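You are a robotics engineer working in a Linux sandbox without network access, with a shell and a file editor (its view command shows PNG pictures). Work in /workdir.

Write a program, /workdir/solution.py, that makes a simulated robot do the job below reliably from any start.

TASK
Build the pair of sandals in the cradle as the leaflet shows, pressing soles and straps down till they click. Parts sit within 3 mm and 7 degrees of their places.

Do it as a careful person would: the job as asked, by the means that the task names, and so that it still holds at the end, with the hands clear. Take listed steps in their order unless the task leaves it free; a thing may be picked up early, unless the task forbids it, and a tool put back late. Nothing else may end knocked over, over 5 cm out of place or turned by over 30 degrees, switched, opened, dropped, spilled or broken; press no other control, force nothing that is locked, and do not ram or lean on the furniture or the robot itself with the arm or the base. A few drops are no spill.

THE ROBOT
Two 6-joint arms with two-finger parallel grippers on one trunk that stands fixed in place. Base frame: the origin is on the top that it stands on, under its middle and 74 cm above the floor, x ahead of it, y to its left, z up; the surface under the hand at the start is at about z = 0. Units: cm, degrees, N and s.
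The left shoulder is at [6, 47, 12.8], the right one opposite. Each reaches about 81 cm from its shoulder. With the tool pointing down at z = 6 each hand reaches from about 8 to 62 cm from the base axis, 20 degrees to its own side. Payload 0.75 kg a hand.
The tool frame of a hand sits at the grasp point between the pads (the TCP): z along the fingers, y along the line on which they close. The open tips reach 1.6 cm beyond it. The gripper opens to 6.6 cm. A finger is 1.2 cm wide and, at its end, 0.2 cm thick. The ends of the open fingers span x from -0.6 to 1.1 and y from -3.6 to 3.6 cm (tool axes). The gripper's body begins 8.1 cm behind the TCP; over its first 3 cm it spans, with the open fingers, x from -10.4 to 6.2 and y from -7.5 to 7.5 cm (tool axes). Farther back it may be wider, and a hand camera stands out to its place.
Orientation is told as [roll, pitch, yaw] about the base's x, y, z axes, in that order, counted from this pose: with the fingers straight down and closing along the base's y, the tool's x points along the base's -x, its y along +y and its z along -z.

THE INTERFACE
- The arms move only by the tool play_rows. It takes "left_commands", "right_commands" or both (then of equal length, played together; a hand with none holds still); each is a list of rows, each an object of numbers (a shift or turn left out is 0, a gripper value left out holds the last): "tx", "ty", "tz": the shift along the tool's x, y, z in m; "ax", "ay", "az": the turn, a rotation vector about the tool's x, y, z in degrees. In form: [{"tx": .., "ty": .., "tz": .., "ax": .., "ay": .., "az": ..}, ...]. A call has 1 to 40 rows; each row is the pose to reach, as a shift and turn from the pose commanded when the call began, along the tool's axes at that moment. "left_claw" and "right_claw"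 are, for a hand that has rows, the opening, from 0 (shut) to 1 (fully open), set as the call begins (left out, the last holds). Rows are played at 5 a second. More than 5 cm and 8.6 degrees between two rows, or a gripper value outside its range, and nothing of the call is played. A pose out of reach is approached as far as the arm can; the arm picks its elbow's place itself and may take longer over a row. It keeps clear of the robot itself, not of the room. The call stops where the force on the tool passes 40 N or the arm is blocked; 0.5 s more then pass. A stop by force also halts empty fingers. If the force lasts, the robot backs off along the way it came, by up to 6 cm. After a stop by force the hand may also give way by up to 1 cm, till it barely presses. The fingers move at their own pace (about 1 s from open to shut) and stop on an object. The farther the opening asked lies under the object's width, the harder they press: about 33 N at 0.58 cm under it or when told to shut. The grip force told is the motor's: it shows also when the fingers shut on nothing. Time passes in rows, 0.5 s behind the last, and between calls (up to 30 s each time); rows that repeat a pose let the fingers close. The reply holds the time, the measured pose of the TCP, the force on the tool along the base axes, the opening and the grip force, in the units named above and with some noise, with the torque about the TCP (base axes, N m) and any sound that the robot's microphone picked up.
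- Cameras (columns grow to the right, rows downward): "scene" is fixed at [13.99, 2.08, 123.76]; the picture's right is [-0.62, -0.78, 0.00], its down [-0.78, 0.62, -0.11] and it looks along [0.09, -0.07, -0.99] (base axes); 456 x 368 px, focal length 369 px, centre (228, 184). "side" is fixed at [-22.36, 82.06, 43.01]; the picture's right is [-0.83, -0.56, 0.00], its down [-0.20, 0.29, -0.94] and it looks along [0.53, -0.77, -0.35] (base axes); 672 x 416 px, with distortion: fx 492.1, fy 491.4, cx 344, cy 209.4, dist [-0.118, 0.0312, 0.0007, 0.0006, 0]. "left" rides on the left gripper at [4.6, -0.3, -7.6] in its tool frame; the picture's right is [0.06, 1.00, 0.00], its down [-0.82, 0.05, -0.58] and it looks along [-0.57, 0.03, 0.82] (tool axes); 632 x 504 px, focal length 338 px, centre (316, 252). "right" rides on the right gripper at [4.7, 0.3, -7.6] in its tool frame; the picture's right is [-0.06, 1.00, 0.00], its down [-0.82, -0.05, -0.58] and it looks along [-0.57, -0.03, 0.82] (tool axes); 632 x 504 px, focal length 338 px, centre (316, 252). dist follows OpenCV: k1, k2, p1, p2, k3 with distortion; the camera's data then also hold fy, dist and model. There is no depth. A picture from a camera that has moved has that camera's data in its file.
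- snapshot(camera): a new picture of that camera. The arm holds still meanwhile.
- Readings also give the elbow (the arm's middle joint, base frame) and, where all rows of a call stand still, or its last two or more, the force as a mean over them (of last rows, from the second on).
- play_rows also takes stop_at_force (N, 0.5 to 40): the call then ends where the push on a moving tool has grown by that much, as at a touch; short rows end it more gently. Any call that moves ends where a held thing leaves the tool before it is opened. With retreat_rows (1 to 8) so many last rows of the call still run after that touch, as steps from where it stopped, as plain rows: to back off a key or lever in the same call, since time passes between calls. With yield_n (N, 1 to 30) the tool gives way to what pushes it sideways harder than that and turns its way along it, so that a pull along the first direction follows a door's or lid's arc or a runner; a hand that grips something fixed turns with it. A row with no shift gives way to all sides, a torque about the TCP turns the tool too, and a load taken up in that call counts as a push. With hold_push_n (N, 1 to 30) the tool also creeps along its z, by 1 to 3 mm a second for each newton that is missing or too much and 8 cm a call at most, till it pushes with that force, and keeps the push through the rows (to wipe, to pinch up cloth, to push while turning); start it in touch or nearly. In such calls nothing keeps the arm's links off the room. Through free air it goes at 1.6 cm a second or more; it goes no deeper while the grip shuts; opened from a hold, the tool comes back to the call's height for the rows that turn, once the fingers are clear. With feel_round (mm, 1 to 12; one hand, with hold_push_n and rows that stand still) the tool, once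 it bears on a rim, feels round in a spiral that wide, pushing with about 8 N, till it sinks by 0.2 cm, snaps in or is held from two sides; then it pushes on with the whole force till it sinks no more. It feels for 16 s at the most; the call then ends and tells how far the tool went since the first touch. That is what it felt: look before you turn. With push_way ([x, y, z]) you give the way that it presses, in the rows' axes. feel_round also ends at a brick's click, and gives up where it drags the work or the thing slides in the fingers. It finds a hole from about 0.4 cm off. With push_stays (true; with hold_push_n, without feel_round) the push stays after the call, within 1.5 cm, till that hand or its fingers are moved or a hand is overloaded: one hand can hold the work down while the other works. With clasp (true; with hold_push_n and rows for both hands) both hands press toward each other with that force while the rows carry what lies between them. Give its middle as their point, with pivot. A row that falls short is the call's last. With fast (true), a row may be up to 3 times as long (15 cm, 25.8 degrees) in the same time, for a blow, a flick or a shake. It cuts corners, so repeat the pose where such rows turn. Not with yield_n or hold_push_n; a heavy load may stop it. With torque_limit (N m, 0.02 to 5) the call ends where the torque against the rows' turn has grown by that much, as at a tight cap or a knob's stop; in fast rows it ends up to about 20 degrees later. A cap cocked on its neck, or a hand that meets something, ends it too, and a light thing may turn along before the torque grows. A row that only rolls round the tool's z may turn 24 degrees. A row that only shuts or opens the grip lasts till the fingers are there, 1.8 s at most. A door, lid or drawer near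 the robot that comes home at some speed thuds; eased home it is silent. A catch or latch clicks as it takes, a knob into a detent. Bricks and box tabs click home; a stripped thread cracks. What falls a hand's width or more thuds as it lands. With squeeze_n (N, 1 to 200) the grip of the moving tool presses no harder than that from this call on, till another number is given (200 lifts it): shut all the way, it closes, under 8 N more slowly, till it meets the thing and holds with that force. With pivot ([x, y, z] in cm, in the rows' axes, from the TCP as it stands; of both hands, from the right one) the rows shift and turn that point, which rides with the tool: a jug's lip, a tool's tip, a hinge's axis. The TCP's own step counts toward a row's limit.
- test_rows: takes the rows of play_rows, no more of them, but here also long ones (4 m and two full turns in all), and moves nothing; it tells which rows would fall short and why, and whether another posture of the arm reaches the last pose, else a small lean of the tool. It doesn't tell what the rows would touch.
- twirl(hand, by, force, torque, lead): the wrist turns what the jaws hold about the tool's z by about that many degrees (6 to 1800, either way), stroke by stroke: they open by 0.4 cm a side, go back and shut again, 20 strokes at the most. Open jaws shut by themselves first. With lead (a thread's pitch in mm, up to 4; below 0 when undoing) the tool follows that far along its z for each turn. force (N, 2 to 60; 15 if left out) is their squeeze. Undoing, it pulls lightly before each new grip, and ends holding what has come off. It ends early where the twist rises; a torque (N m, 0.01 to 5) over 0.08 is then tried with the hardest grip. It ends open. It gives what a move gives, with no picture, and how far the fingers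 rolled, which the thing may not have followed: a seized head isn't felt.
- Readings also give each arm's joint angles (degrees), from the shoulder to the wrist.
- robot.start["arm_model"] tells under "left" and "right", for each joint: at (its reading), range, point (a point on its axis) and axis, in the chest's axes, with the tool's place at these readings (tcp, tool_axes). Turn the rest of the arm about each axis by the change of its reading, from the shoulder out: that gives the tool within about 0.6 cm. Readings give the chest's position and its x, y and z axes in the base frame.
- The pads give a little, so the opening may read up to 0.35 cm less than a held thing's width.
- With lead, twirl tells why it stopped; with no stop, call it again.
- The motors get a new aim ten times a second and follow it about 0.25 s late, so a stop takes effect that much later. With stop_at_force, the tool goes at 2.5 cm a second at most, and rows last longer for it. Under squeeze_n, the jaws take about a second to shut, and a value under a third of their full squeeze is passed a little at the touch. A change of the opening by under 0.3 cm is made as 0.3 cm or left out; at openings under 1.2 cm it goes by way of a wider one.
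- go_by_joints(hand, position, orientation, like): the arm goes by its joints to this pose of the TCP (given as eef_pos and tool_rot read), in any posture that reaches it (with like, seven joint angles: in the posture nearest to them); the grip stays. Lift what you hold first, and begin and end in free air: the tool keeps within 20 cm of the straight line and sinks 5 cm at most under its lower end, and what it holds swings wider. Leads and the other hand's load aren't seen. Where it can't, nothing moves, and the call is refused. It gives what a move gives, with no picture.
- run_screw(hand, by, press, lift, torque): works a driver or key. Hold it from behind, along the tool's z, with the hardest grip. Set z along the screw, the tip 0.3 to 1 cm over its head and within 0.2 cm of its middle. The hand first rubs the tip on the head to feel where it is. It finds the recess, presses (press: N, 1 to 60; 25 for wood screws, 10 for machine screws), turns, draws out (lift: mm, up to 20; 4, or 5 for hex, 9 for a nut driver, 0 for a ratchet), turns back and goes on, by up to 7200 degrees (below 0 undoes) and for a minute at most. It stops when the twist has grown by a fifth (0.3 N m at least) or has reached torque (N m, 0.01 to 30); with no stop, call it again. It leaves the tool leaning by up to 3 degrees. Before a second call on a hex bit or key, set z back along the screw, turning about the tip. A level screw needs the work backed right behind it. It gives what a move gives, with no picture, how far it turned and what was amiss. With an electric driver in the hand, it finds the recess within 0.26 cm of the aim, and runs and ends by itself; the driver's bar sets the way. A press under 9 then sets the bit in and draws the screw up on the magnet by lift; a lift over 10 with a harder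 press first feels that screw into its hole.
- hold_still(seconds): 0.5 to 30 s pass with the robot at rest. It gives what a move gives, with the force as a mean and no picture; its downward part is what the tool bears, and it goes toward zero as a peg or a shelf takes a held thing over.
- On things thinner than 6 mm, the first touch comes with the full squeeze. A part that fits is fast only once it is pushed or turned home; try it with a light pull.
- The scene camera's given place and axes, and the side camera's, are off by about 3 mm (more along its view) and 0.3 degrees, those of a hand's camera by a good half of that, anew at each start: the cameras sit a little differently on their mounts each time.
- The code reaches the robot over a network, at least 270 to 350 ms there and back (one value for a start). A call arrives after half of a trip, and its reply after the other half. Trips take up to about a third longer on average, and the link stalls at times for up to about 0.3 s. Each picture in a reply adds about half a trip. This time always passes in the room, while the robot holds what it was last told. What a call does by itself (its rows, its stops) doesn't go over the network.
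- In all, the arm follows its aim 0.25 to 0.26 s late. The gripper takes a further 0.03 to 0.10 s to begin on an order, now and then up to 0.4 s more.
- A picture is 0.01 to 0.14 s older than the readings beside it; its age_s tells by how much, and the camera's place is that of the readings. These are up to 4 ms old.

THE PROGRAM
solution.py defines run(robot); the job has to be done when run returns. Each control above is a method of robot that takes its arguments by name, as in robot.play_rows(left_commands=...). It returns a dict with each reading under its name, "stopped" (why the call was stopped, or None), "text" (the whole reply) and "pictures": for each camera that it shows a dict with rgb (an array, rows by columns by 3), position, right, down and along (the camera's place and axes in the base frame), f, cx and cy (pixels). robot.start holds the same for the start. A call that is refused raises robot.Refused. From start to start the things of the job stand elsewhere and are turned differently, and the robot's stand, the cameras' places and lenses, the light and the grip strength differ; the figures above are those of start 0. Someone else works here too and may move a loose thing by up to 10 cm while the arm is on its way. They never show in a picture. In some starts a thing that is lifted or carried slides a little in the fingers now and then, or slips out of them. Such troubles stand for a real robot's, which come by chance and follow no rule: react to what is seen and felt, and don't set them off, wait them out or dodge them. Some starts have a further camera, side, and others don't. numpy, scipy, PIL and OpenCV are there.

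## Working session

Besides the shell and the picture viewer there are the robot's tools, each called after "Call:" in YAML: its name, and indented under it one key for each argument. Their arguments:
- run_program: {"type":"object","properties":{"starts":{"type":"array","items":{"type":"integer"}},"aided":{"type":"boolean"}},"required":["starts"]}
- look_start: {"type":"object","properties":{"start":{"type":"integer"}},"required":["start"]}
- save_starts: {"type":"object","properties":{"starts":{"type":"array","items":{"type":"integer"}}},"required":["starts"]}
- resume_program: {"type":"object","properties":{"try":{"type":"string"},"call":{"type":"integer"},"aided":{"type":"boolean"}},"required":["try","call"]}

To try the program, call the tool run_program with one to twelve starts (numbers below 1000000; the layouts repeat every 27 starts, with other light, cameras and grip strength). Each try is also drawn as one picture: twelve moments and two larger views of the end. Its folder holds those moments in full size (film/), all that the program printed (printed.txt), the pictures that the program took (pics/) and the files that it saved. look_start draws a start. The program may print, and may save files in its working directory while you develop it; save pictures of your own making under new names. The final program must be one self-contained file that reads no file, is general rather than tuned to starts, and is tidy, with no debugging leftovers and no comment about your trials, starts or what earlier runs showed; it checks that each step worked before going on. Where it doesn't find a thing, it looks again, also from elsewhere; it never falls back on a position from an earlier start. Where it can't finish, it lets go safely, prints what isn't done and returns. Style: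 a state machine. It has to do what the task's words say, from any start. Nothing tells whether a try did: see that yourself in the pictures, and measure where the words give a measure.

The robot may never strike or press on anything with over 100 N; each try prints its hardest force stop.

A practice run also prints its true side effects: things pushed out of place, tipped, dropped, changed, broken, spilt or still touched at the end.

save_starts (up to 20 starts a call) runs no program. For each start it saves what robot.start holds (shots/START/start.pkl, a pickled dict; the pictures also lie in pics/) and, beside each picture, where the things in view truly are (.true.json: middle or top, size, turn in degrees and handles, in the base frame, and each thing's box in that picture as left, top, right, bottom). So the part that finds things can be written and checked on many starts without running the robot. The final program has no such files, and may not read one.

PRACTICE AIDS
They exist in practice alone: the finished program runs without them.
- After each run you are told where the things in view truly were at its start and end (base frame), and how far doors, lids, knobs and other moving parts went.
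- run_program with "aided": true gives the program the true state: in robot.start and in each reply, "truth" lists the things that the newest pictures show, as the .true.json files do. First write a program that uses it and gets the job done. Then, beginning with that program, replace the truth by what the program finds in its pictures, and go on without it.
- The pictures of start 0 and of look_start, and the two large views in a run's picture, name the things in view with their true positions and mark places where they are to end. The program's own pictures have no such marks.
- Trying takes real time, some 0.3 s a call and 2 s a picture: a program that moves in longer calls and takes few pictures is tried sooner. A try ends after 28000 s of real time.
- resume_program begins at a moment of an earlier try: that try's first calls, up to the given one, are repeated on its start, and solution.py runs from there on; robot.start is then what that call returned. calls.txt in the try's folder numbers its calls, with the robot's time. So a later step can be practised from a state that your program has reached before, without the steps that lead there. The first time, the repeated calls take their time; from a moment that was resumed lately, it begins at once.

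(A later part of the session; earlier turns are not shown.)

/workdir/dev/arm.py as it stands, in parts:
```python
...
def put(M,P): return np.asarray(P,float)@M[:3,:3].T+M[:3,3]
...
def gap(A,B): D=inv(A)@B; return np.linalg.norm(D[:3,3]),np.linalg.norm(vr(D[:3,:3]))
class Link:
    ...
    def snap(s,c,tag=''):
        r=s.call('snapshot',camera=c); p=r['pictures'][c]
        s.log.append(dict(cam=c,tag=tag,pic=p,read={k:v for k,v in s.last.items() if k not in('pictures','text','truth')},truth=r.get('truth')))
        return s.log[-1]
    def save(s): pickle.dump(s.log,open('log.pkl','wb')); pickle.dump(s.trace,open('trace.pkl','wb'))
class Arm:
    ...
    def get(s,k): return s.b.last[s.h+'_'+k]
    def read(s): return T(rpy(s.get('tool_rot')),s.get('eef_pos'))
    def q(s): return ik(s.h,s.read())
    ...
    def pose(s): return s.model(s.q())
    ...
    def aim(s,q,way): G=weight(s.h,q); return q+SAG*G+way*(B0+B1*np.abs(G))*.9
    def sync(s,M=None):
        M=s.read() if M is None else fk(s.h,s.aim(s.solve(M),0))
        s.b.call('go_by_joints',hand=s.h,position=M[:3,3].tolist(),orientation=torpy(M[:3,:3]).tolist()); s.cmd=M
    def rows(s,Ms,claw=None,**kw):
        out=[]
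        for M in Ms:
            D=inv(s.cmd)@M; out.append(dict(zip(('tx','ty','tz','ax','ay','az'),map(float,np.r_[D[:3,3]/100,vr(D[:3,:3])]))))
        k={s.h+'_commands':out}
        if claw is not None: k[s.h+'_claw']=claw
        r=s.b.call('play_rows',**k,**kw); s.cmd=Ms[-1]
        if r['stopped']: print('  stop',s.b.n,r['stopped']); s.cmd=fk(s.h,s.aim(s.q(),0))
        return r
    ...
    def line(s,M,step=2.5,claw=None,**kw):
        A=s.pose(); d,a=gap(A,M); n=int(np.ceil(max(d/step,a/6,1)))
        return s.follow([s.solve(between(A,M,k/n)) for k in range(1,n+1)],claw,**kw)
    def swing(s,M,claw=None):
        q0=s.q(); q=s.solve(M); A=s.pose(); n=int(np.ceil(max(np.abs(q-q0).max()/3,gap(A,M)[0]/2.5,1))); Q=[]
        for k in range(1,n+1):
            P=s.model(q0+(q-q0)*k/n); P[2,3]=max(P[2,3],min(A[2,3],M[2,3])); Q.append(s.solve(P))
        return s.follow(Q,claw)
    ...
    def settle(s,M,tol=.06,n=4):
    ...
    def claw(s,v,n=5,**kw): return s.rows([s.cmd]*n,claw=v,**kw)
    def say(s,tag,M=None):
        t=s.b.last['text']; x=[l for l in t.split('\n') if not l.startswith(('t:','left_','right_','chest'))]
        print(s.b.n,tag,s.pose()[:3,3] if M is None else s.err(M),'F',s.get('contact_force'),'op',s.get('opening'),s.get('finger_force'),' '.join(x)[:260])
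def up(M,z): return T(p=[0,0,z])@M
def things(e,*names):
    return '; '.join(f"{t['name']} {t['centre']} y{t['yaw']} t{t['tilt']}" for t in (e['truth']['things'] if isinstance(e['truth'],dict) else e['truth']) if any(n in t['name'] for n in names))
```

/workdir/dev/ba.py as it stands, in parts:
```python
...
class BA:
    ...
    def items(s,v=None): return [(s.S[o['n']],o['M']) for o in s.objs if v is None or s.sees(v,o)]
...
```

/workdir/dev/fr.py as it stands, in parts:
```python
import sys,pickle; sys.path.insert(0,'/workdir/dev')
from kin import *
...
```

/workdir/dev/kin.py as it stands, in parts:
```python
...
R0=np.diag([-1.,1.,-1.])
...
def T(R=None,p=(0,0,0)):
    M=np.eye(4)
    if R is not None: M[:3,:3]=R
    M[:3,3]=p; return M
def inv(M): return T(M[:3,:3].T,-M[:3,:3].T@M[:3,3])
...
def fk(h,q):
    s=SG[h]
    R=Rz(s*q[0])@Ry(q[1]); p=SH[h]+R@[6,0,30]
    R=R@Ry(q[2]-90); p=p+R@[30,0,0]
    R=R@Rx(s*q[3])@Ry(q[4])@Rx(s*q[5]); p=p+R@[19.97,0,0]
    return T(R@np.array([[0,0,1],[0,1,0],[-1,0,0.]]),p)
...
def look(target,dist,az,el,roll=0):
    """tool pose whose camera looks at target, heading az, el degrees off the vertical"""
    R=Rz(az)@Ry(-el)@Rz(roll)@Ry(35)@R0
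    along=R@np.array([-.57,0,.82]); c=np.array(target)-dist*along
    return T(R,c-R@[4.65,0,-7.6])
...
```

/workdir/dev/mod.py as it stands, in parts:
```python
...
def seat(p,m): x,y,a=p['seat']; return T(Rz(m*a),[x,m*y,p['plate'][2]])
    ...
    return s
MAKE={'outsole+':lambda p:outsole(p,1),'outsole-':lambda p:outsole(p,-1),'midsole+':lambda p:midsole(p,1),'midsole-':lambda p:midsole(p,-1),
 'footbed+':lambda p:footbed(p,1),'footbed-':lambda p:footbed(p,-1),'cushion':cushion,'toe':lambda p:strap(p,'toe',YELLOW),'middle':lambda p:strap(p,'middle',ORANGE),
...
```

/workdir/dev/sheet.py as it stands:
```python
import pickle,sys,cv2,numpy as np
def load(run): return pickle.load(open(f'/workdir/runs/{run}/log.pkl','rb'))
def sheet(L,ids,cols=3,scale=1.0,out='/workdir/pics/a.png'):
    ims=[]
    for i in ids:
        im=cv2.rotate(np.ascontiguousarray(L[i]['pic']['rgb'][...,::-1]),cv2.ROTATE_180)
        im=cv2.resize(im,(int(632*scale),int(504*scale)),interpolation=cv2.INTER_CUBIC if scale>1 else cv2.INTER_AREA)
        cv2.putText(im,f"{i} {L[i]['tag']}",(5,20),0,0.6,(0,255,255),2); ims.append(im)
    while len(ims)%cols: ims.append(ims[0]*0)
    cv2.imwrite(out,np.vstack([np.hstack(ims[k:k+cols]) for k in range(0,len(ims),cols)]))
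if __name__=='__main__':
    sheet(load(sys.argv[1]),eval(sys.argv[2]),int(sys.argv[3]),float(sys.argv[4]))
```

```bash
cd /workdir; head -20 runs/007_start0/printed.txt | cut -c1-250; python3 dev/sheet.py 007_start0 "[0,1,5,6,7,9]" 3 0.7
```

```text
[ 59.66   8.25 118.49  11.41  30.26 -29.96]
[0.13 0.06 0.04 0.04]
9 at [-0.03 -0.07  0.46 -0.16 -0.09 -0.04] F [-1.4, 1.5, 13.6] op 6.6 0.0 left joints allow a turn about the tool's z of: [240.0, -110.0]
10 shut [ 0.42  0.12  0.44 -0.16 -0.29  0.46] F [0.5, 3.6, 11.5] op 0.0 25.3 left joints allow a turn about the tool's z of: [240.0, -110.0]
11 lift [22.65  8.85  9.87] F [0.5, 0.7, -3.7] op 0.0 24.6 left joints allow a turn about the tool's z of: [240.0, -110.0]
left outsole [30.5, 9.9, 0.8] y0.0 t0
  stop 13 stopped in row 12 (left hand): the force on the tool passed its limit at 40 N (the readings are from after the stop) (hand on the other arm); the commanded pose is now the measured one
[0.48 0.61 0.66 0.37 0.4 ]
18 over [-0.18  0.34 -0.09  0.3   0.07  0.05] F [-2.2, 9.2, -0.5] op 0.0 0.0 left joints allow a turn about the tool's z of: [240.0, -100.0] stops so far: 1, the hardest at 40 N
left outsole [30.5, 9.9, 0.8] y0.0 t0
20 down [-0.06 -0.07  0.55 -0.48 -0.16 -0.37] F [-1.8, 4.1, 1.6] op 0.0 0.1 left joints allow a turn about the tool's z of: [240.0, -100.0] stops so far: 1, the hardest at 40 N
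22 down [-0.18  0.13 -0.13 -0.4   0.05 -0.29] F [-0.5, -1.2, 2.7] op 0.0 0.0 left joints allow a turn about the tool's z of: [240.0, -100.0] stops so far: 1, the hardest at 40 N
23 down [-0.1   0.1  -0.42 -0.39 -0.15 -0.4 ] F [-3.0, 8.0, 1.3] op 0.0 0.2 left joints allow a turn about the tool's z of: [240.0, -100.0] stops so far: 1, the hardest at 40 N
left outsole [30.5, 9.9, 0.8] y0.0 t0
25 open [-0.04  0.07 -0.47 -0.28 -0.34 -0.3 ] F [-3.2, 8.9, -0.1] op 6.56 0.1 left joints allow a turn about the tool's z of: [240.0, -100.0] stops so far: 1, the hardest at 40 N
left outsole [30.5, 9.9, 0.8] y0.0 t0
[0.4  0.34 0.36 0.41 0.09]
34 at [-0.03  0.14  0.28 -0.26  0.06 -0.3 ] F [-0.4, -0.7, 3.6] op 6.56 0.0 left joints allow a turn about the tool's z of: [240.0, -110.0] stops so far: 1, the hardest at 40 N
35 shut [ 0.01  0.15  0.23 -0.35 -0.05 -0.21] F [-0.8, 1.5, 4.6] op 5.0 32.9 left joints allow a turn about the tool's z of: [240.0, -110.0] stops so far: 1, the hardest at 40 N
36 lift [22.07 19.83 10.26] F [1.2, 0.3, -4.8] op 5.0 32.5 left joints allow a turn about the tool's z of: [240.0, -100.0] stops so far: 1, the hardest at 40 N
```

View /workdir/runs/007_start0/film.png

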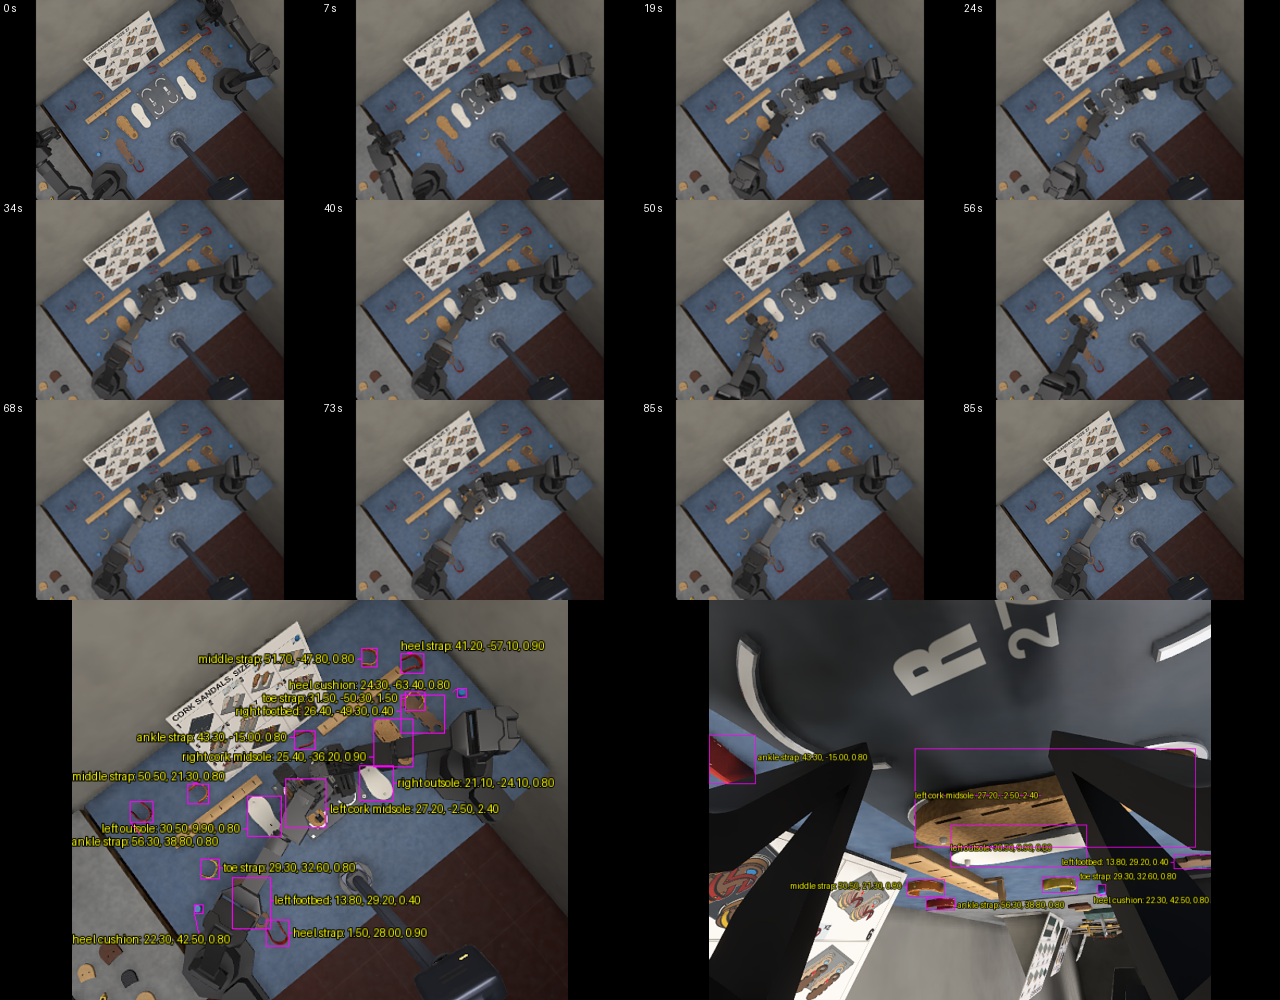

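View /workdir/pics/a.png

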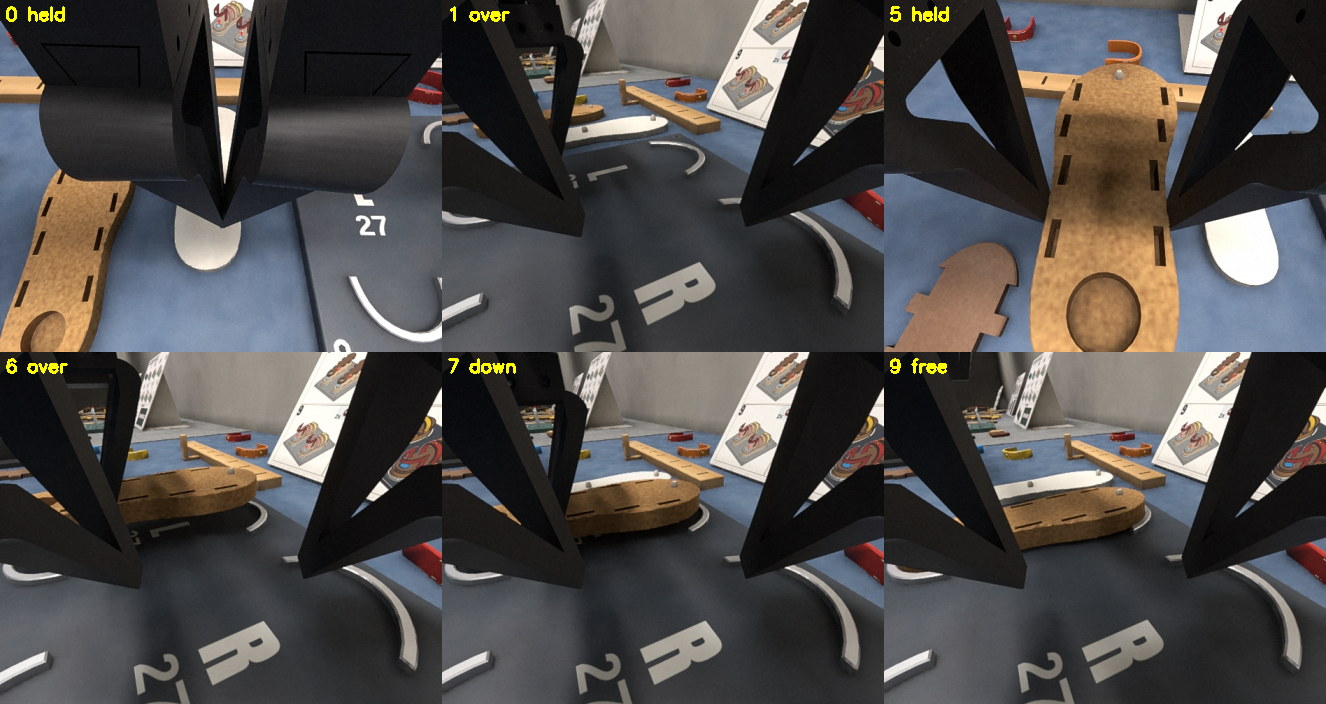

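```bash
cd /workdir; python3 - <<'E'
import re
s=open('dev/arm.py').read()
s=s.replace("s.cmd=fk(s.h,s.aim(s.q(),0))","s.cmd=s.read()")
s=s.replace("'right_','chest'))]","'right_','chest','left joints','right joints','stops so'))]")
s+='''
def truth(e,name,near=None):
    c=[t for t in (e['truth']['things'] if isinstance(e['truth'],dict) else e['truth']) if name in t['name']]
    return min(c,key=lambda t:0 if near is None else np.linalg.norm(np.array(t['centre'][:2])-near[:2]))
'''
open('dev/arm.py','w').write(s)
E
cat > solution.py <<'E'
import sys,pickle; sys.path.insert(0,'/workdir/dev')
from arm import *
from mod import seat
def run(robot):
    P,objs,_=pickle.load(open('/workdir/dev/ba4.pkl','rb')); O={o['n']:o['M'] for o in objs}; X,mounts=pickle.load(open('/workdir/dev/cal0.pkl','rb'))
    b=Link(robot); L=Arm(b,'left',X['left']); R=Arm(b,'right',X['right'])
    try:
        L.sync(T(R0,[32,40,24])); R.sync(T(R0,[32,-40,24]))
        S=O['cradle']@seat(P,1)
        V=look(put(S,[0,0,-1]),31,80,58); R.swing(up(V,6)); R.line(V)
        def part(M,goal,G,name,claw=1):
            L.swing(up(M@G,9),claw=claw); L.line(up(M@G,3),1.5)
            t=truth(b.snap('left','pre'),name); N=T(Rz(t['yaw']),[*t['centre'][:2],0])
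            if gap(M,N)[0]>.3: M=N; print('moved'); L.line(up(M@G,3),1.5)
            L.line(up(M@G,.8),1.); print(L.settle(up(M@G,.8))); L.line(M@G,.3); L.say('at',M@G)
            L.claw(0,7); L.say('shut',M@G); H=inv(L.pose())@M; H[1,3]=-G[1,3]
            L.line(up(M@G,8),1.5); L.say('lift'); print(things(b.snap('left','held'),name))
            D=goal@inv(H); L.swing(up(D,6)); L.line(up(D,1.),1.); print(L.settle(up(D,1.))); L.say('over',up(D,1.)); print(things(b.snap('left','over'),name))
            L.line(up(D,0),.3); L.say('down',D); b.snap('right','down')
            for z in(-.4,-.8,-1.2): L.line(up(D,z),.3); L.say('down',D)
            print(things(b.snap('right','pushed'),name))
            L.claw(1); L.say('open',D); L.line(up(D,8),1.5); print(things(b.snap('right','free'),name))
        part(O['outsole+'],S,T(R0,[-2.4,.2,1.95]),'left outsole')
        part(O['midsole+'],up(S,.835),T(R0,[-2.4,.2,2.1]),'left cork')
    finally: b.save()
E
```

```text
(no output)
```

Call:
run_program:
  starts: [0]
  aided: true

```text
start 0: the program ran to its end; ended at 96 s after 60 calls; force stops 0; side effects: none; picture: runs/008_start0/film.png
truly, at the start (base frame, cm): left outsole middle [25.0, 8.5, 0.8], turned -3.0 degrees; heel cushion middle [22.3, 42.5, 0.8], turned -6.0 degrees; right outsole middle [21.1, -24.1, 0.8], turned 175.0 degrees; heel cushion middle [24.3, -63.4, 0.8], turned -152.0 degrees; left cork midsole middle [24.4, 19.6, 0.9], turned 5.0 degrees; left footbed middle [13.8, 29.2, 0.4], turned -4.0 degrees; heel strap middle [1.5, 28.0, 0.9], turned 0.0 degrees; ankle strap middle [56.3, 38.8, 0.8], turned 138.0 degrees; middle strap middle [50.5, 21.3, 0.8], turned 147.0 degrees; toe strap middle [29.3, 32.6,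 0.8], turned 53.0 degrees; right cork midsole middle [25.4, -36.2, 0.9], turned -5.0 degrees; right footbed middle [26.4, -49.3, 0.4], turned 5.0 degrees; heel strap middle [41.2, -57.1, 0.9], turned 57.0 degrees; ankle strap middle [43.3, -15.0, 0.8], turned -165.0 degrees; middle strap middle [51.7, -47.8, 0.8], turned 104.0 degrees; toe strap middle [31.5, -50.3, 1.5], turned 58.0 degrees
truly, at the end (base frame, cm): left outsole middle [27.2, -2.5, 2.0], turned 0.0 degrees; heel cushion middle [22.3, 42.5, 0.8], turned -6.0 degrees; right outsole middle [21.1, -24.1, 0.8], turned 175.0 degrees; heel cushion middle [24.3, -63.4, 0.8], turned -152.0 degrees; left cork midsole middle [27.2, -2.5, 3.1], turned 1.0 degrees; left footbed middle [13.8, 29.2, 0.4], turned -4.0 degrees; heel strap middle [1.5, 28.0, 0.9], turned 0.0 degrees; ankle strap middle [56.3, 38.8, 0.8], turned 138.0 degrees; middle strap middle [50.5, 21.3, 0.8], turned 147.0 degrees; toe strap middle [29.3, 32.6, 0.8], turned 53.0 degrees; right cork midsole middle [25.4, -36.2, 0.9], turned -5.0 degrees; right footbed middle [26.4, -49.3, 0.4], turned 5.0 degrees; heel strap middle [41.2, -57.1, 0.9], turned 57.0 degrees; ankle strap middle [43.3, -15.0, 0.8], turned -165.0 degrees; middle strap middle [51.7, -47.8, 0.8], turned 104.0 degrees; toe strap middle [31.5, -50.3, 1.5], turned 58.0 degrees
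[0.17 0.15 0.18 0.16 0.07]
13 at [ 0.09 -0.06  0.08 -0.06 -0.18 -0.05] F [-0.4, -1.1, 2.7] op 6.6 0.1 
14 shut [ 0.07 -0.01 -0.02  0.14 -0.08 -0.35] F [0.0, 1.9, 4.7] op 3.4 31.3 
15 lift [22.71  8.76  9.92] F [1.1, 0.0, -4.2] op 3.4 31.0 
left outsole [24.9, 8.4, 8.9] y-2.0 t0
[0.25 0.3  0.26 0.17 0.33]
22 over [ 0.   -0.15  0.29 -0.58 -0.07 -0.13] F [2.8, -11.2, -3.1] op 3.4 31.0 
left outsole [27.2, -2.6, 3.2] y-1.0 t1
24 down [ 0.07 -0.01  0.2  -0.18 -0.25 -0.07] F [-2.6, 6.4, 3.8] op 3.4 31.3 
26 down [ 0.06 -0.02  0.19 -0.18 -0.25 -0.07] F [0.2, 2.0, 9.9] op 3.4 31.5 
27 down [ 0.06 -0.06  0.06 -0.28 -0.15 -0.07] F [-0.4, 1.0, 14.9] op 3.43 31.8 
28 down [ 0.06 -0.06  0.06 -0.38 -0.25 -0.08] F [-1.6, 0.7, 18.3] op 3.43 32.0 
left outsole [27.3, -2.5, 2.0] y-1.0 t0
30 open [ 0.03 -0.74  0.01 -1.98 -0.51  0.12] F [3.0, -5.1, 11.2] op 6.56 0.1 
left outsole [27.2, -2.5, 2.0] y0.0 t0
[0.09 0.08 0.08 0.06 0.15]
41 at [ 0.12 -0.09  0.12 -0.23 -0.23 -0.31] F [0.4, 0.0, 2.6] op 6.6 0.1 
42 shut [ 0.07 -0.04  0.01  0.06 -0.19 -0.12] F [0.8, 0.7, 4.4] op 5.0 33.1 
43 lift [21.97 19.44 10.17] F [-0.1, 0.2, -3.3] op 5.0 33.0 
left cork midsole [24.2, 19.4, 9.0] y5.0 t0
[0.14 0.22 0.25 0.13 0.06]
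50 over [-0.02 -0.03 -0.05 -0.07  0.06 -0.24] F [4.1, -12.3, -1.1] op 5.0 33.5 
left cork midsole [27.2, -2.5, 3.8] y-1.0 t0
52 down [-0.   -0.1   0.7  -0.28 -0.05  0.15] F [-2.0, 3.5, 9.0] op 5.0 32.7 
54 down [-0.03 -0.1   0.65 -0.28 -0.05  0.24] F [-2.1, 1.3, 13.0] op 5.0 32.8 
55 down [-0.08 -0.11  0.4  -0.48 -0.25  0.23] F [-3.0, 5.4, 14.5] op 5.0 33.7 
56 down [-0.07 -0.1   0.36 -0.69 -0.06  0.43] F [-3.1, 4.5, 19.0] op 5.0 32.9 
left cork midsole [27.2, -2.6, 3.3] y0.0 t2
58 open [-0.06 -0.03 -1.11  0.2   0.28 -0.  ] F [-1.0, 3.6, 5.7] op 6.53 0.0 
left cork midsole [27.2, -2.5, 3.1] y1.0 t0
```

```bash
cd /workdir; python3 dev/sheet.py 008_start0 "[0,1,2,4,5,8,9,10,11]" 3 0.7
```

```text
(no output)
```

View /workdir/pics/a.png

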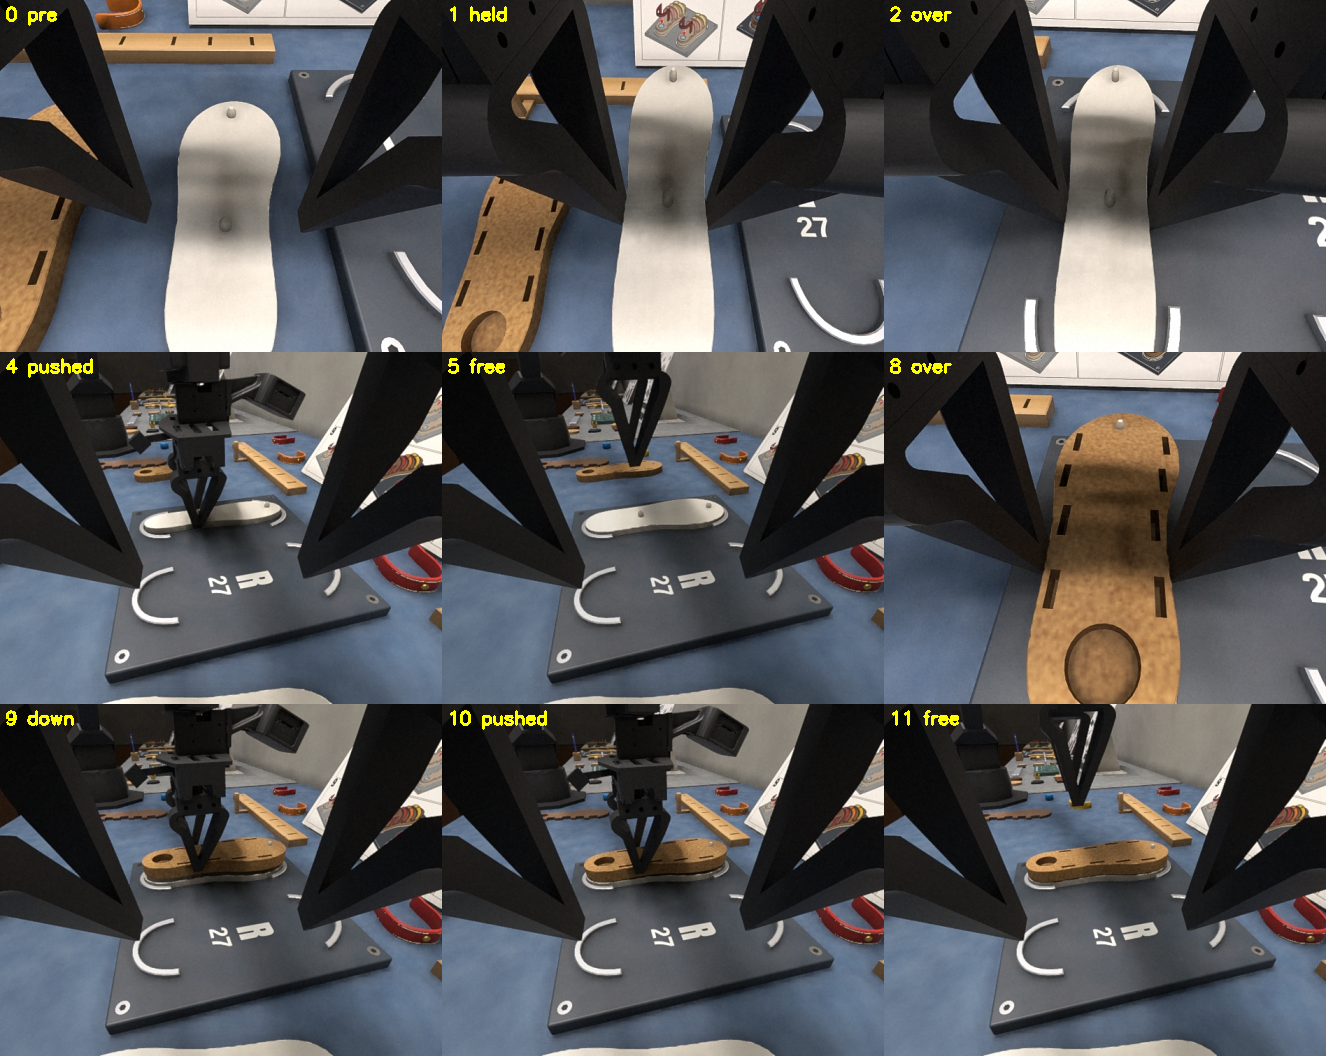

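```bash
cd /workdir; cat > solution.py <<'E'
import sys,pickle; sys.path.insert(0,'/workdir/dev')
from arm import *
from mod import seat
def run(robot):
    P,objs,_=pickle.load(open('/workdir/dev/ba4.pkl','rb')); O={o['n']:o['M'] for o in objs}; X,mounts=pickle.load(open('/workdir/dev/cal0.pkl','rb'))
    b=Link(robot); L=Arm(b,'left',X['left']); R=Arm(b,'right',X['right'])
    try:
        S=O['cradle']@seat(P,1)
        L.sync(S@T(R0,[2.4,0,8])); L.claw(0)
        D=S@T(R0,[2.4,0,.835+1.357+1.75])
        L.line(up(D,.8),1.); L.say('above',D)
        for f in (8,14,20,26,30):
            r=L.rows([L.cmd]*10,hold_push_n=f); L.say('push %d'%f,D); print(things(b.snap('right','pushed'),'left cork','left outsole'))
            print({k:v for k,v in r.items() if not k.startswith(('left','right','chest','text','truth'))})
        print(r['text'])
        L.cmd=L.read(); L.rows([up(L.cmd,z) for z in (2,4,6)]); L.say('up',D); print(things(b.snap('right','free'),'left cork','left outsole'))
    finally: b.save()
E
```

```text
(no output)
```

Call:
resume_program:
  try: "008_start0"
  call: 59
  aided: true

```text
start 0: the program ran to its end; ended at 119 s after 15 calls; force stops 0; side effects: none; picture: runs/009_start0/film.png
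truly, at the start (base frame, cm): left outsole middle [25.0, 8.5, 0.8], turned -3.0 degrees; heel cushion middle [22.3, 42.5, 0.8], turned -6.0 degrees; right outsole middle [21.1, -24.1, 0.8], turned 175.0 degrees; heel cushion middle [24.3, -63.4, 0.8], turned -152.0 degrees; left cork midsole middle [24.4, 19.6, 0.9], turned 5.0 degrees; left footbed middle [13.8, 29.2, 0.4], turned -4.0 degrees; heel strap middle [1.5, 28.0, 0.9], turned 0.0 degrees; ankle strap middle [56.3, 38.8, 0.8], turned 138.0 degrees; middle strap middle [50.5, 21.3, 0.8], turned 147.0 degrees; toe strap middle [29.3, 32.6, 0.8], turned 53.0 degrees; right cork midsole middle [25.4, -36.2, 0.9], turned -5.0 degrees; right footbed middle [26.4, -49.3, 0.4], turned 5.0 degrees; heel strap middle [41.2, -57.1, 0.9], turned 57.0 degrees; ankle strap middle [43.3, -15.0, 0.8], turned -165.0 degrees; middle strap middle [51.7, -47.8, 0.8], turned 104.0 degrees; toe strap middle [31.5, -50.3, 1.5], turned 58.0 degrees
truly, at the end (base frame, cm): left outsole middle [27.2, -2.5, 2.0], turned 0.0 degrees; heel cushion middle [22.3, 42.5, 0.8], turned -6.0 degrees; right outsole middle [21.1, -24.1, 0.8], turned 175.0 degrees; heel cushion middle [24.3, -63.4, 0.8], turned -152.0 degrees; left cork midsole middle [27.2, -2.5, 3.0], turned 0.0 degrees; left footbed middle [13.8, 29.2, 0.4], turned -4.0 degrees; heel strap middle [1.5, 28.0, 0.9], turned 0.0 degrees; ankle strap middle [56.3, 38.8, 0.8], turned 138.0 degrees; middle strap middle [50.5, 21.3, 0.8], turned 147.0 degrees; toe strap middle [29.3, 32.6, 0.8], turned 53.0 degrees; right cork midsole middle [25.4, -36.2, 0.9], turned -5.0 degrees; right footbed middle [26.4, -49.3, 0.4], turned 5.0 degrees; heel strap middle [41.2,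 -57.1, 0.9], turned 57.0 degrees; ankle strap middle [43.3, -15.0, 0.8], turned -165.0 degrees; middle strap middle [51.7, -47.8, 0.8], turned 104.0 degrees; toe strap middle [31.5, -50.3, 1.5], turned 58.0 degrees
3 above [ 0.08 -0.07  0.83 -0.32 -0.15  0.07] F [0.9, -0.8, 2.1] op 0.0 25.3 
4 push 8 [ 0.03 -0.03  0.15 -0.32 -0.15  0.04] F [1.1, -1.7, 8.7] op 0.0 26.0 heard: snap
left outsole [27.2, -2.5, 2.0] y0.0 t0; left cork midsole [27.2, -2.5, 3.0] y0.0 t0
{'stopped': None, 't': 103.5, 'heard': 'snap', 'pictures': {}}
6 push 14 [ 0.03 -0.02  0.15 -0.62 -0.26  0.03] F [0.4, 1.0, 16.5] op 0.0 25.4 
left outsole [27.2, -2.5, 2.0] y0.0 t0; left cork midsole [27.2, -2.5, 3.0] y0.0 t0
{'stopped': None, 't': 106.8, 'pictures': {}}
8 push 20 [ 0.02 -0.02  0.15 -0.81 -0.37  0.03] F [-3.7, 8.0, 22.9] op 0.0 25.9 
left outsole [27.2, -2.5, 2.0] y0.0 t0; left cork midsole [27.2, -2.5, 3.0] y0.0 t0
{'stopped': None, 't': 110.1, 'pictures': {}}
10 push 26 [ 0.02 -0.02  0.14 -0.91 -0.37  0.02] F [-2.7, 7.5, 27.9] op 0.0 26.2 
left outsole [27.2, -2.5, 2.0] y0.0 t0; left cork midsole [27.2, -2.5, 3.0] y0.0 t0
{'stopped': None, 't': 113.3, 'pictures': {}}
12 push 30 [ 0.01 -0.02  0.14 -1.11 -0.48  0.02] F [-3.1, 9.2, 33.1] op 0.0 25.8 
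left outsole [27.2, -2.5, 2.0] y0.0 t0; left cork midsole [27.2, -2.5, 3.0] y0.0 t0
{'stopped': None, 't': 116.5, 'pictures': {}}
t: 116.5
left_eef_pos: [29.79, -2.37, 5.29]
left_tool_rot: [-1.4, 0.8, 3.2]
left_contact_force: [-3.1, 9.2, 33.1]
left_mean force: [-3.22, 8.33, 31.83]
left_wrist_torque: [0.6, 0.49, -0.14]
left_opening: 0.0
left_finger_force: 25.8
left_joint angles: [63.8, 43.4, 0.0, 56.7, 1.3, 79.0, 66.7]
left_elbow: [17.0, 24.59, 30.48]
right_eef_pos: [24.04, -21.49, 10.64]
right_tool_rot: [-1.9, -19.1, 86.1]
right_contact_force: [-0.8, 0.7, -0.3]
right_mean force: [-0.25, -0.07, 0.15]
right_wrist_torque: [0.01, -0.01, -0.02]
right_opening: 6.6
right_finger_force: 0.1
right_joint angles: [48.4, -13.3, 0.0, 130.8, 13.6, 46.9, -45.3]
right_elbow: [5.31, -47.81, 43.39]
left joints allow a turn about the tool's z of: [240.0, -100.0]
chest position: [-0.01, -0.01, 12.8]
chest axes: [[1.0, 0.0, 0.0003], [0.0, 1.0, 0.0], [-0.0003, 0.0, 1.0]]
14 up [-0.04  0.14  2.04  0.96  0.5   0.02] F [-3.4, 7.0, -2.2] op 0.0 25.3 
left outsole [27.2, -2.5, 2.0] y0.0 t0; left cork midsole [27.2, -2.5, 3.0] y0.0 t0
```

```bash
cd /workdir; tail -4 runs/009_start0/calls.txt; cat > solution.py <<'E'
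import sys,pickle; sys.path.insert(0,'/workdir/dev')
from arm import *
from mod import seat
def run(robot):
    P,objs,_=pickle.load(open('/workdir/dev/ba4.pkl','rb')); O={o['n']:o['M'] for o in objs}; X,mounts=pickle.load(open('/workdir/dev/cal0.pkl','rb'))
    b=Link(robot); L=Arm(b,'left',X['left']); R=Arm(b,'right',X['right'])
    try:
        S=O['cradle']@seat(P,1)
        L.cmd=L.read(); L.rows([up(L.cmd,z) for z in (2,4,6)]); L.sync(S@T(R0,[2.4,0,12]))
        def part(M,goal,G,name,claw=1,sq=200,hover=1.):
            L.swing(up(M@G,9),claw=claw); L.line(up(M@G,3),1.5)
            t=truth(b.snap('left','pre'),name,M[:3,3]); N=T(Rz(t['yaw']*('cush' not in name)),[*t['centre'][:2],0])
            if gap(M,N)[0]>.3: M=N; print('moved'); L.line(up(M@G,3),1.5)
            L.line(up(M@G,1.4),1.); print(L.settle(up(M@G,1.4))); L.line(M@G,.3); L.say('at',M@G)
            L.claw(0,8,squeeze_n=sq); L.say('shut',M@G); H=inv(L.pose())@M; H[1,3]=-G[1,3]
            L.line(up(M@G,8),1.5); L.say('lift'); print(things(b.snap('left','held'),name))
            D=goal@inv(H); L.swing(up(D,6)); L.line(up(D,hover),1.); print(L.settle(up(D,hover))); L.say('over',up(D,hover)); print(things(b.snap('left','over'),name))
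            L.line(up(D,0),.3); L.say('down',D); b.snap('right','down')
            for z in(-.4,-.8): L.line(up(D,z),.3); L.say('down',D)
            print(things(b.snap('right','pushed'),name))
            L.line(D); L.claw(min(1,(L.get('opening')+1.4)/6.6)); L.say('open',D); L.line(up(D,5),1.5); print(things(b.snap('right','free'),name))
        def press(D,name):
            L.line(up(D,3),claw=0); L.claw(0,squeeze_n=200); L.line(up(D,.6),1.)
            for f in (8,20):
                r=L.rows([L.cmd]*10,hold_push_n=f); L.say('push %d'%f,D); print(things(b.snap('right','pushed'),name))
            L.cmd=L.read(); L.rows([up(L.cmd,z) for z in (2,4,6)]); L.sync(up(D,8)); print(things(b.snap('left','free'),name))
        part(O['cushion'],S@T(p=[-6.27,.05,2.33-.87]),T(R0,[0,0,1.8+.9]),'cushion',.7,10,1.3)
        press(S@T(R0,[-6.27,.05,2.33+.7+1.8]),'cushion')
        part(O['footbed+'],up(S,2.33),T(R0,[-2.37,.2,1.9]),'left footbed',1,15,1.2)
        press(S@T(R0,[.5,.05,2.33+.7+1.8]),'left footbed')
    finally: b.save()
E
```

```text
71 116.5 s play_rows
72 116.8 s snapshot
73 118.4 s play_rows
74 118.7 s snapshot
```

Call:
resume_program:
  try: "009_start0"
  call: 73
  aided: true

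```text
start 0: the program ran to its end; ended at 240 s after 72 calls; force stops 0; side effects: none; picture: runs/010_start0/film.png
truly, at the start (base frame, cm): left outsole middle [25.0, 8.5, 0.8], turned -3.0 degrees; heel cushion middle [22.3, 42.5, 0.8], turned -6.0 degrees; right outsole middle [21.1, -24.1, 0.8], turned 175.0 degrees; heel cushion middle [24.3, -63.4, 0.8], turned -152.0 degrees; left cork midsole middle [24.4, 19.6, 0.9], turned 5.0 degrees; left footbed middle [13.8, 29.2, 0.4], turned -4.0 degrees; heel strap middle [1.5, 28.0, 0.9], turned 0.0 degrees; ankle strap middle [56.3, 38.8, 0.8], turned 138.0 degrees; middle strap middle [50.5, 21.3, 0.8], turned 147.0 degrees; toe strap middle [29.3, 32.6, 0.8], turned 53.0 degrees; right cork midsole middle [25.4, -36.2, 0.9], turned -5.0 degrees; right footbed middle [26.4, -49.3, 0.4], turned 5.0 degrees; heel strap middle [41.2, -57.1, 0.9], turned 57.0 degrees; ankle strap middle [43.3, -15.0, 0.8], turned -165.0 degrees; middle strap middle [51.7, -47.8, 0.8], turned 104.0 degrees; toe strap middle [31.5, -50.3, 1.5], turned 58.0 degrees
truly, at the end (base frame, cm): left outsole middle [27.3, -2.5, 2.0], turned 0.0 degrees; heel cushion middle [21.0, -2.5, 3.4], turned -7.0 degrees; right outsole middle [21.1, -24.1, 0.8], turned 175.0 degrees; heel cushion middle [24.3, -63.4, 0.8], turned -152.0 degrees; left cork midsole middle [27.3, -2.5, 3.0], turned 0.0 degrees; left footbed middle [27.2, -2.4, 4.0], turned 1.0 degrees; heel strap middle [1.5, 28.0, 0.9], turned 0.0 degrees; ankle strap middle [56.3, 38.8, 0.8], turned 138.0 degrees; middle strap middle [50.5, 21.3, 0.8], turned 147.0 degrees; toe strap middle [29.3, 32.6, 0.8], turned 53.0 degrees; right cork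 midsole middle [25.4, -36.2, 0.9], turned -5.0 degrees; right footbed middle [26.4, -49.3, 0.4], turned 5.0 degrees; heel strap middle [41.2, -57.1, 0.9], turned 57.0 degrees; ankle strap middle [43.3, -15.0, 0.8], turned -165.0 degrees; middle strap middle [51.7, -47.8, 0.8], turned 104.0 degrees; toe strap middle [31.5, -50.3, 1.5], turned 58.0 degrees
[0.14 0.13 0.05 0.05]
9 at [ 0.08 -0.02  0.07  0.02 -0.12 -0.13] F [0.6, 0.8, 2.9] op 4.66 0.0 
10 shut [ 0.04 -0.05 -0.11  0.11 -0.12 -0.04] F [1.7, 0.7, 4.8] op 2.18 8.8 
11 lift [22.43 42.48 10.67] F [-0.4, -0.4, -4.3] op 2.18 8.7 
heel cushion [22.4, 42.4, 8.9] y-7.0 t0; heel cushion [24.3, -63.4, 0.8] y-152.0 t0
[0.08 0.23 0.18 0.03 0.03]
17 over [-0.   -0.02  0.02  0.04  0.18  0.39] F [0.5, -1.4, -2.8] op 2.21 9.5 
heel cushion [21.0, -2.4, 4.6] y-6.0 t0; heel cushion [24.3, -63.4, 0.8] y-152.0 t0
19 down [-0.02 -0.12  0.16 -0.05 -0.11  0.05] F [0.7, -3.3, 8.0] op 2.21 9.3 
21 down [-0.02 -0.13  0.15 -0.25 -0.12 -0.06] F [0.0, -3.3, 10.7] op 2.21 9.8 
22 down [-0.05 -0.11  0.06 -0.45 -0.13  0.04] F [0.6, -1.0, 14.4] op 2.21 9.9 
heel cushion [21.0, -2.6, 3.4] y-7.0 t0; heel cushion [24.3, -63.4, 0.8] y-152.0 t0
25 open [-0.07 -0.17  0.12 -0.07  0.29  0.05] F [-2.0, 4.5, -0.3] op 3.6 0.2 
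heel cushion [21.0, -2.6, 3.4] y-7.0 t0; heel cushion [24.3, -63.4, 0.8] y-152.0 t0
31 push 8 [ 0.03 -0.07 -0.02 -0.34 -0.15 -0.08] F [1.5, -0.2, 9.1] op 0.0 25.5 
heel cushion [21.0, -2.6, 3.4] y-7.0 t0; heel cushion [24.3, -63.4, 0.8] y-152.0 t0
33 push 20 [ 0.02 -0.1  -0.04 -0.93 -0.37 -0.09] F [-0.3, 6.0, 22.2] op 0.0 25.4 
heel cushion [21.0, -2.6, 3.4] y-7.0 t0; heel cushion [24.3, -63.4, 0.8] y-152.0 t0
heel cushion [21.0, -2.5, 3.4] y-7.0 t0; heel cushion [24.3, -63.4, 0.8] y-152.0 t0
[0.09 0.04 0.04]
43 at [ 0.02 -0.1   0.04 -0.09 -0.14 -0.03] F [1.4, -0.3, 2.7] op 6.6 0.1 
44 shut [ 0.03 -0.02 -0.09  0.12 -0.05 -0.04] F [-1.3, 0.0, 4.2] op 4.39 14.8 
45 lift [11.49 29.56  9.89] F [-0.3, 0.6, -4.5] op 4.39 14.9 
left footbed [13.7, 29.1, 8.5] y-5.0 t0
[0.13 0.06 0.09 0.11 0.27]
52 over [-0.19  0.15 -0.11  0.32  0.51  0.03] F [1.8, -3.2, -2.0] op 4.9 16.7 
left footbed [27.1, -2.3, 4.9] y0.0 t0
54 down [0.02 0.02 0.23 0.04 0.01 0.1 ] F [-0.8, 1.4, 4.0] op 4.9 16.6 
56 down [ 0.01 -0.    0.18 -0.36 -0.11  0.09] F [0.7, -3.3, 11.3] op 4.9 17.0 
57 down [ 0.02 -0.02  0.16 -0.65 -0.22  0.09] F [-1.2, -2.0, 14.2] op 4.9 17.0 
left footbed [27.3, -2.5, 4.0] y0.0 t0
60 open [-0.02 -0.18  0.2  -0.15 -0.4  -0.1 ] F [-0.4, 3.8, 1.4] op 6.32 0.0 
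left footbed [27.3, -2.5, 4.0] y0.0 t0
66 push 8 [ 0.09  0.07  0.08 -0.36 -0.16  0.02] F [1.7, 1.3, 8.0] op 0.0 25.0 
left footbed [27.3, -2.5, 4.0] y0.0 t0
68 push 20 [ 0.09  0.03  0.06 -0.95 -0.48  0.01] F [-2.0, 4.7, 22.1] op 0.0 25.2 
left footbed [27.3, -2.5, 4.0] y1.0 t0
left footbed [27.2, -2.4, 4.0] y1.0 t0
```

```bash
cd /workdir; python3 dev/sheet.py 010_start0 "[1,2,5,8,10,11,14,16,17]" 3 0.7
```

```text
(no output)
```

View /workdir/pics/a.png

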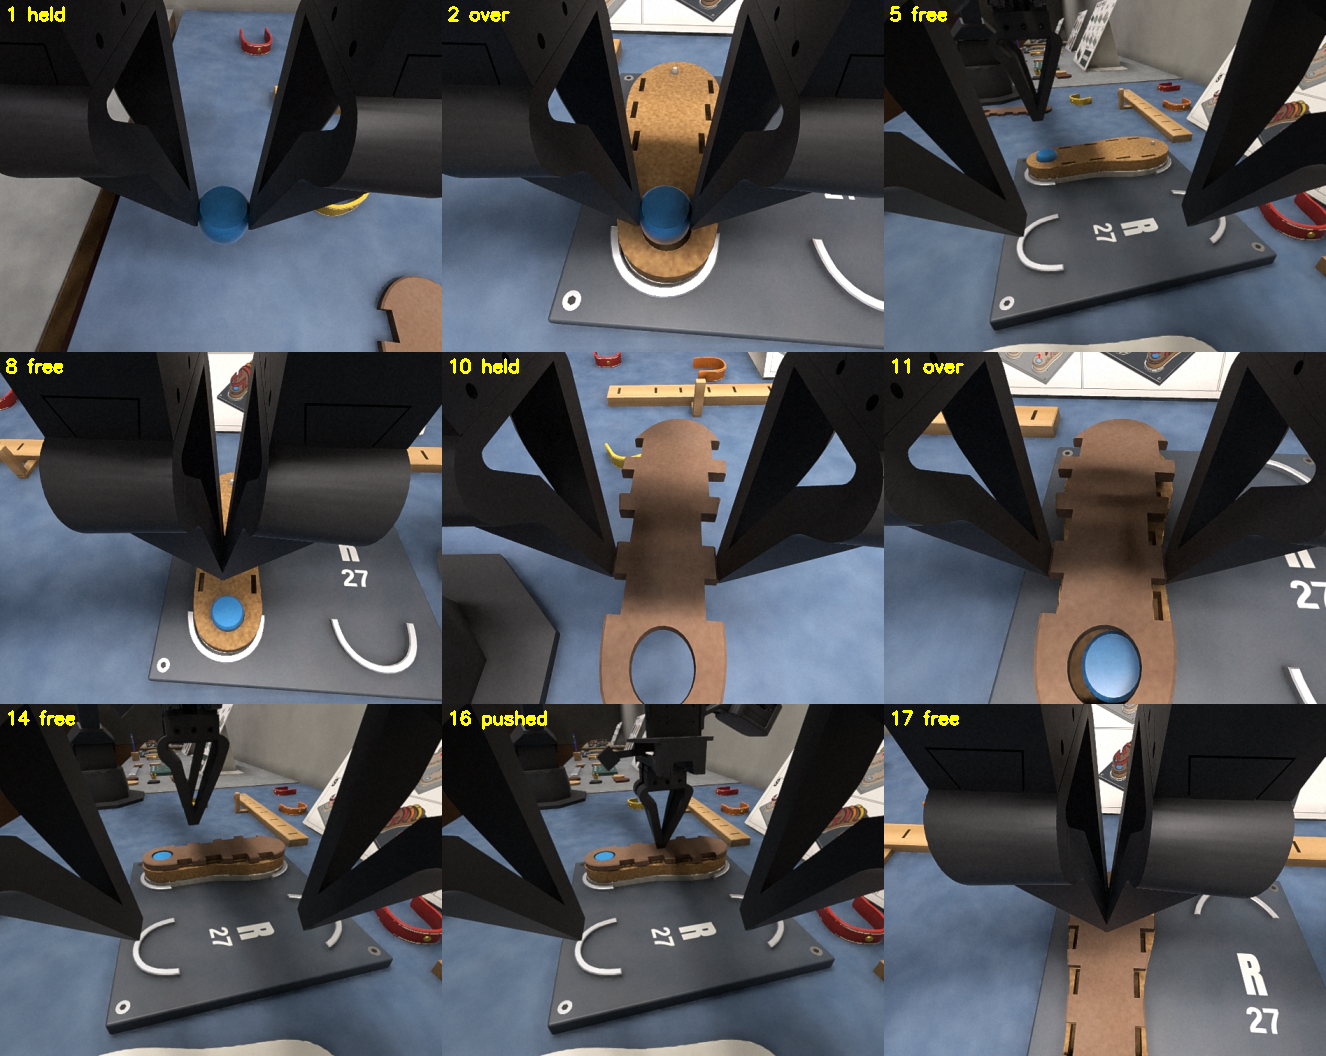

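```bash
cd /workdir; tail -3 runs/010_start0/calls.txt; cat > solution.py <<'E'
import sys,pickle; sys.path.insert(0,'/workdir/dev')
from arm import *
from mod import seat
def run(robot):
    P,objs,_=pickle.load(open('/workdir/dev/ba4.pkl','rb')); O={o['n']:o['M'] for o in objs}; X,mounts=pickle.load(open('/workdir/dev/cal0.pkl','rb'))
    b=Link(robot); L=Arm(b,'left',X['left']); R=Arm(b,'right',X['right'])
    try:
        S=O['cradle']@seat(P,1)
        L.sync(S@T(R0,[.5,0,10]))
        def press(D,name,F):
            L.line(up(D,3),claw=0); L.line(up(D,.6),1.)
            for f in F:
                r=L.rows([L.cmd]*10,hold_push_n=f); L.say('push %d'%f,D); print(things(b.snap('right','pushed'),name))
            L.cmd=L.read(); L.rows([up(L.cmd,z) for z in (2,4,6)]); L.sync(up(D,4))
        press(S@T(R0,[.5,.05,2.33+.7+1.8]),'left footbed',(30,))
        press(S@T(R0,[6.5,.05,2.33+.7+1.8]),'left footbed',(10,20,30))
        press(S@T(R0,[-3.8,.05,2.33+.7+1.8]),'left footbed',(10,20,30))
        L.line(S@T(R0,[-3.8,.05,22])); L.swing(T(R0,[30,30,24]),claw=1)
        for az,el in ((90,66),(60,60)):
            V=look(put(S,[0,0,-3]),19,az,el-14); R.line(up(V,2)); b.snap('right','close')
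    finally: b.save()
E
```

```text
143 237.9 s play_rows
144 239.0 s go_by_joints
145 239.3 s snapshot
```

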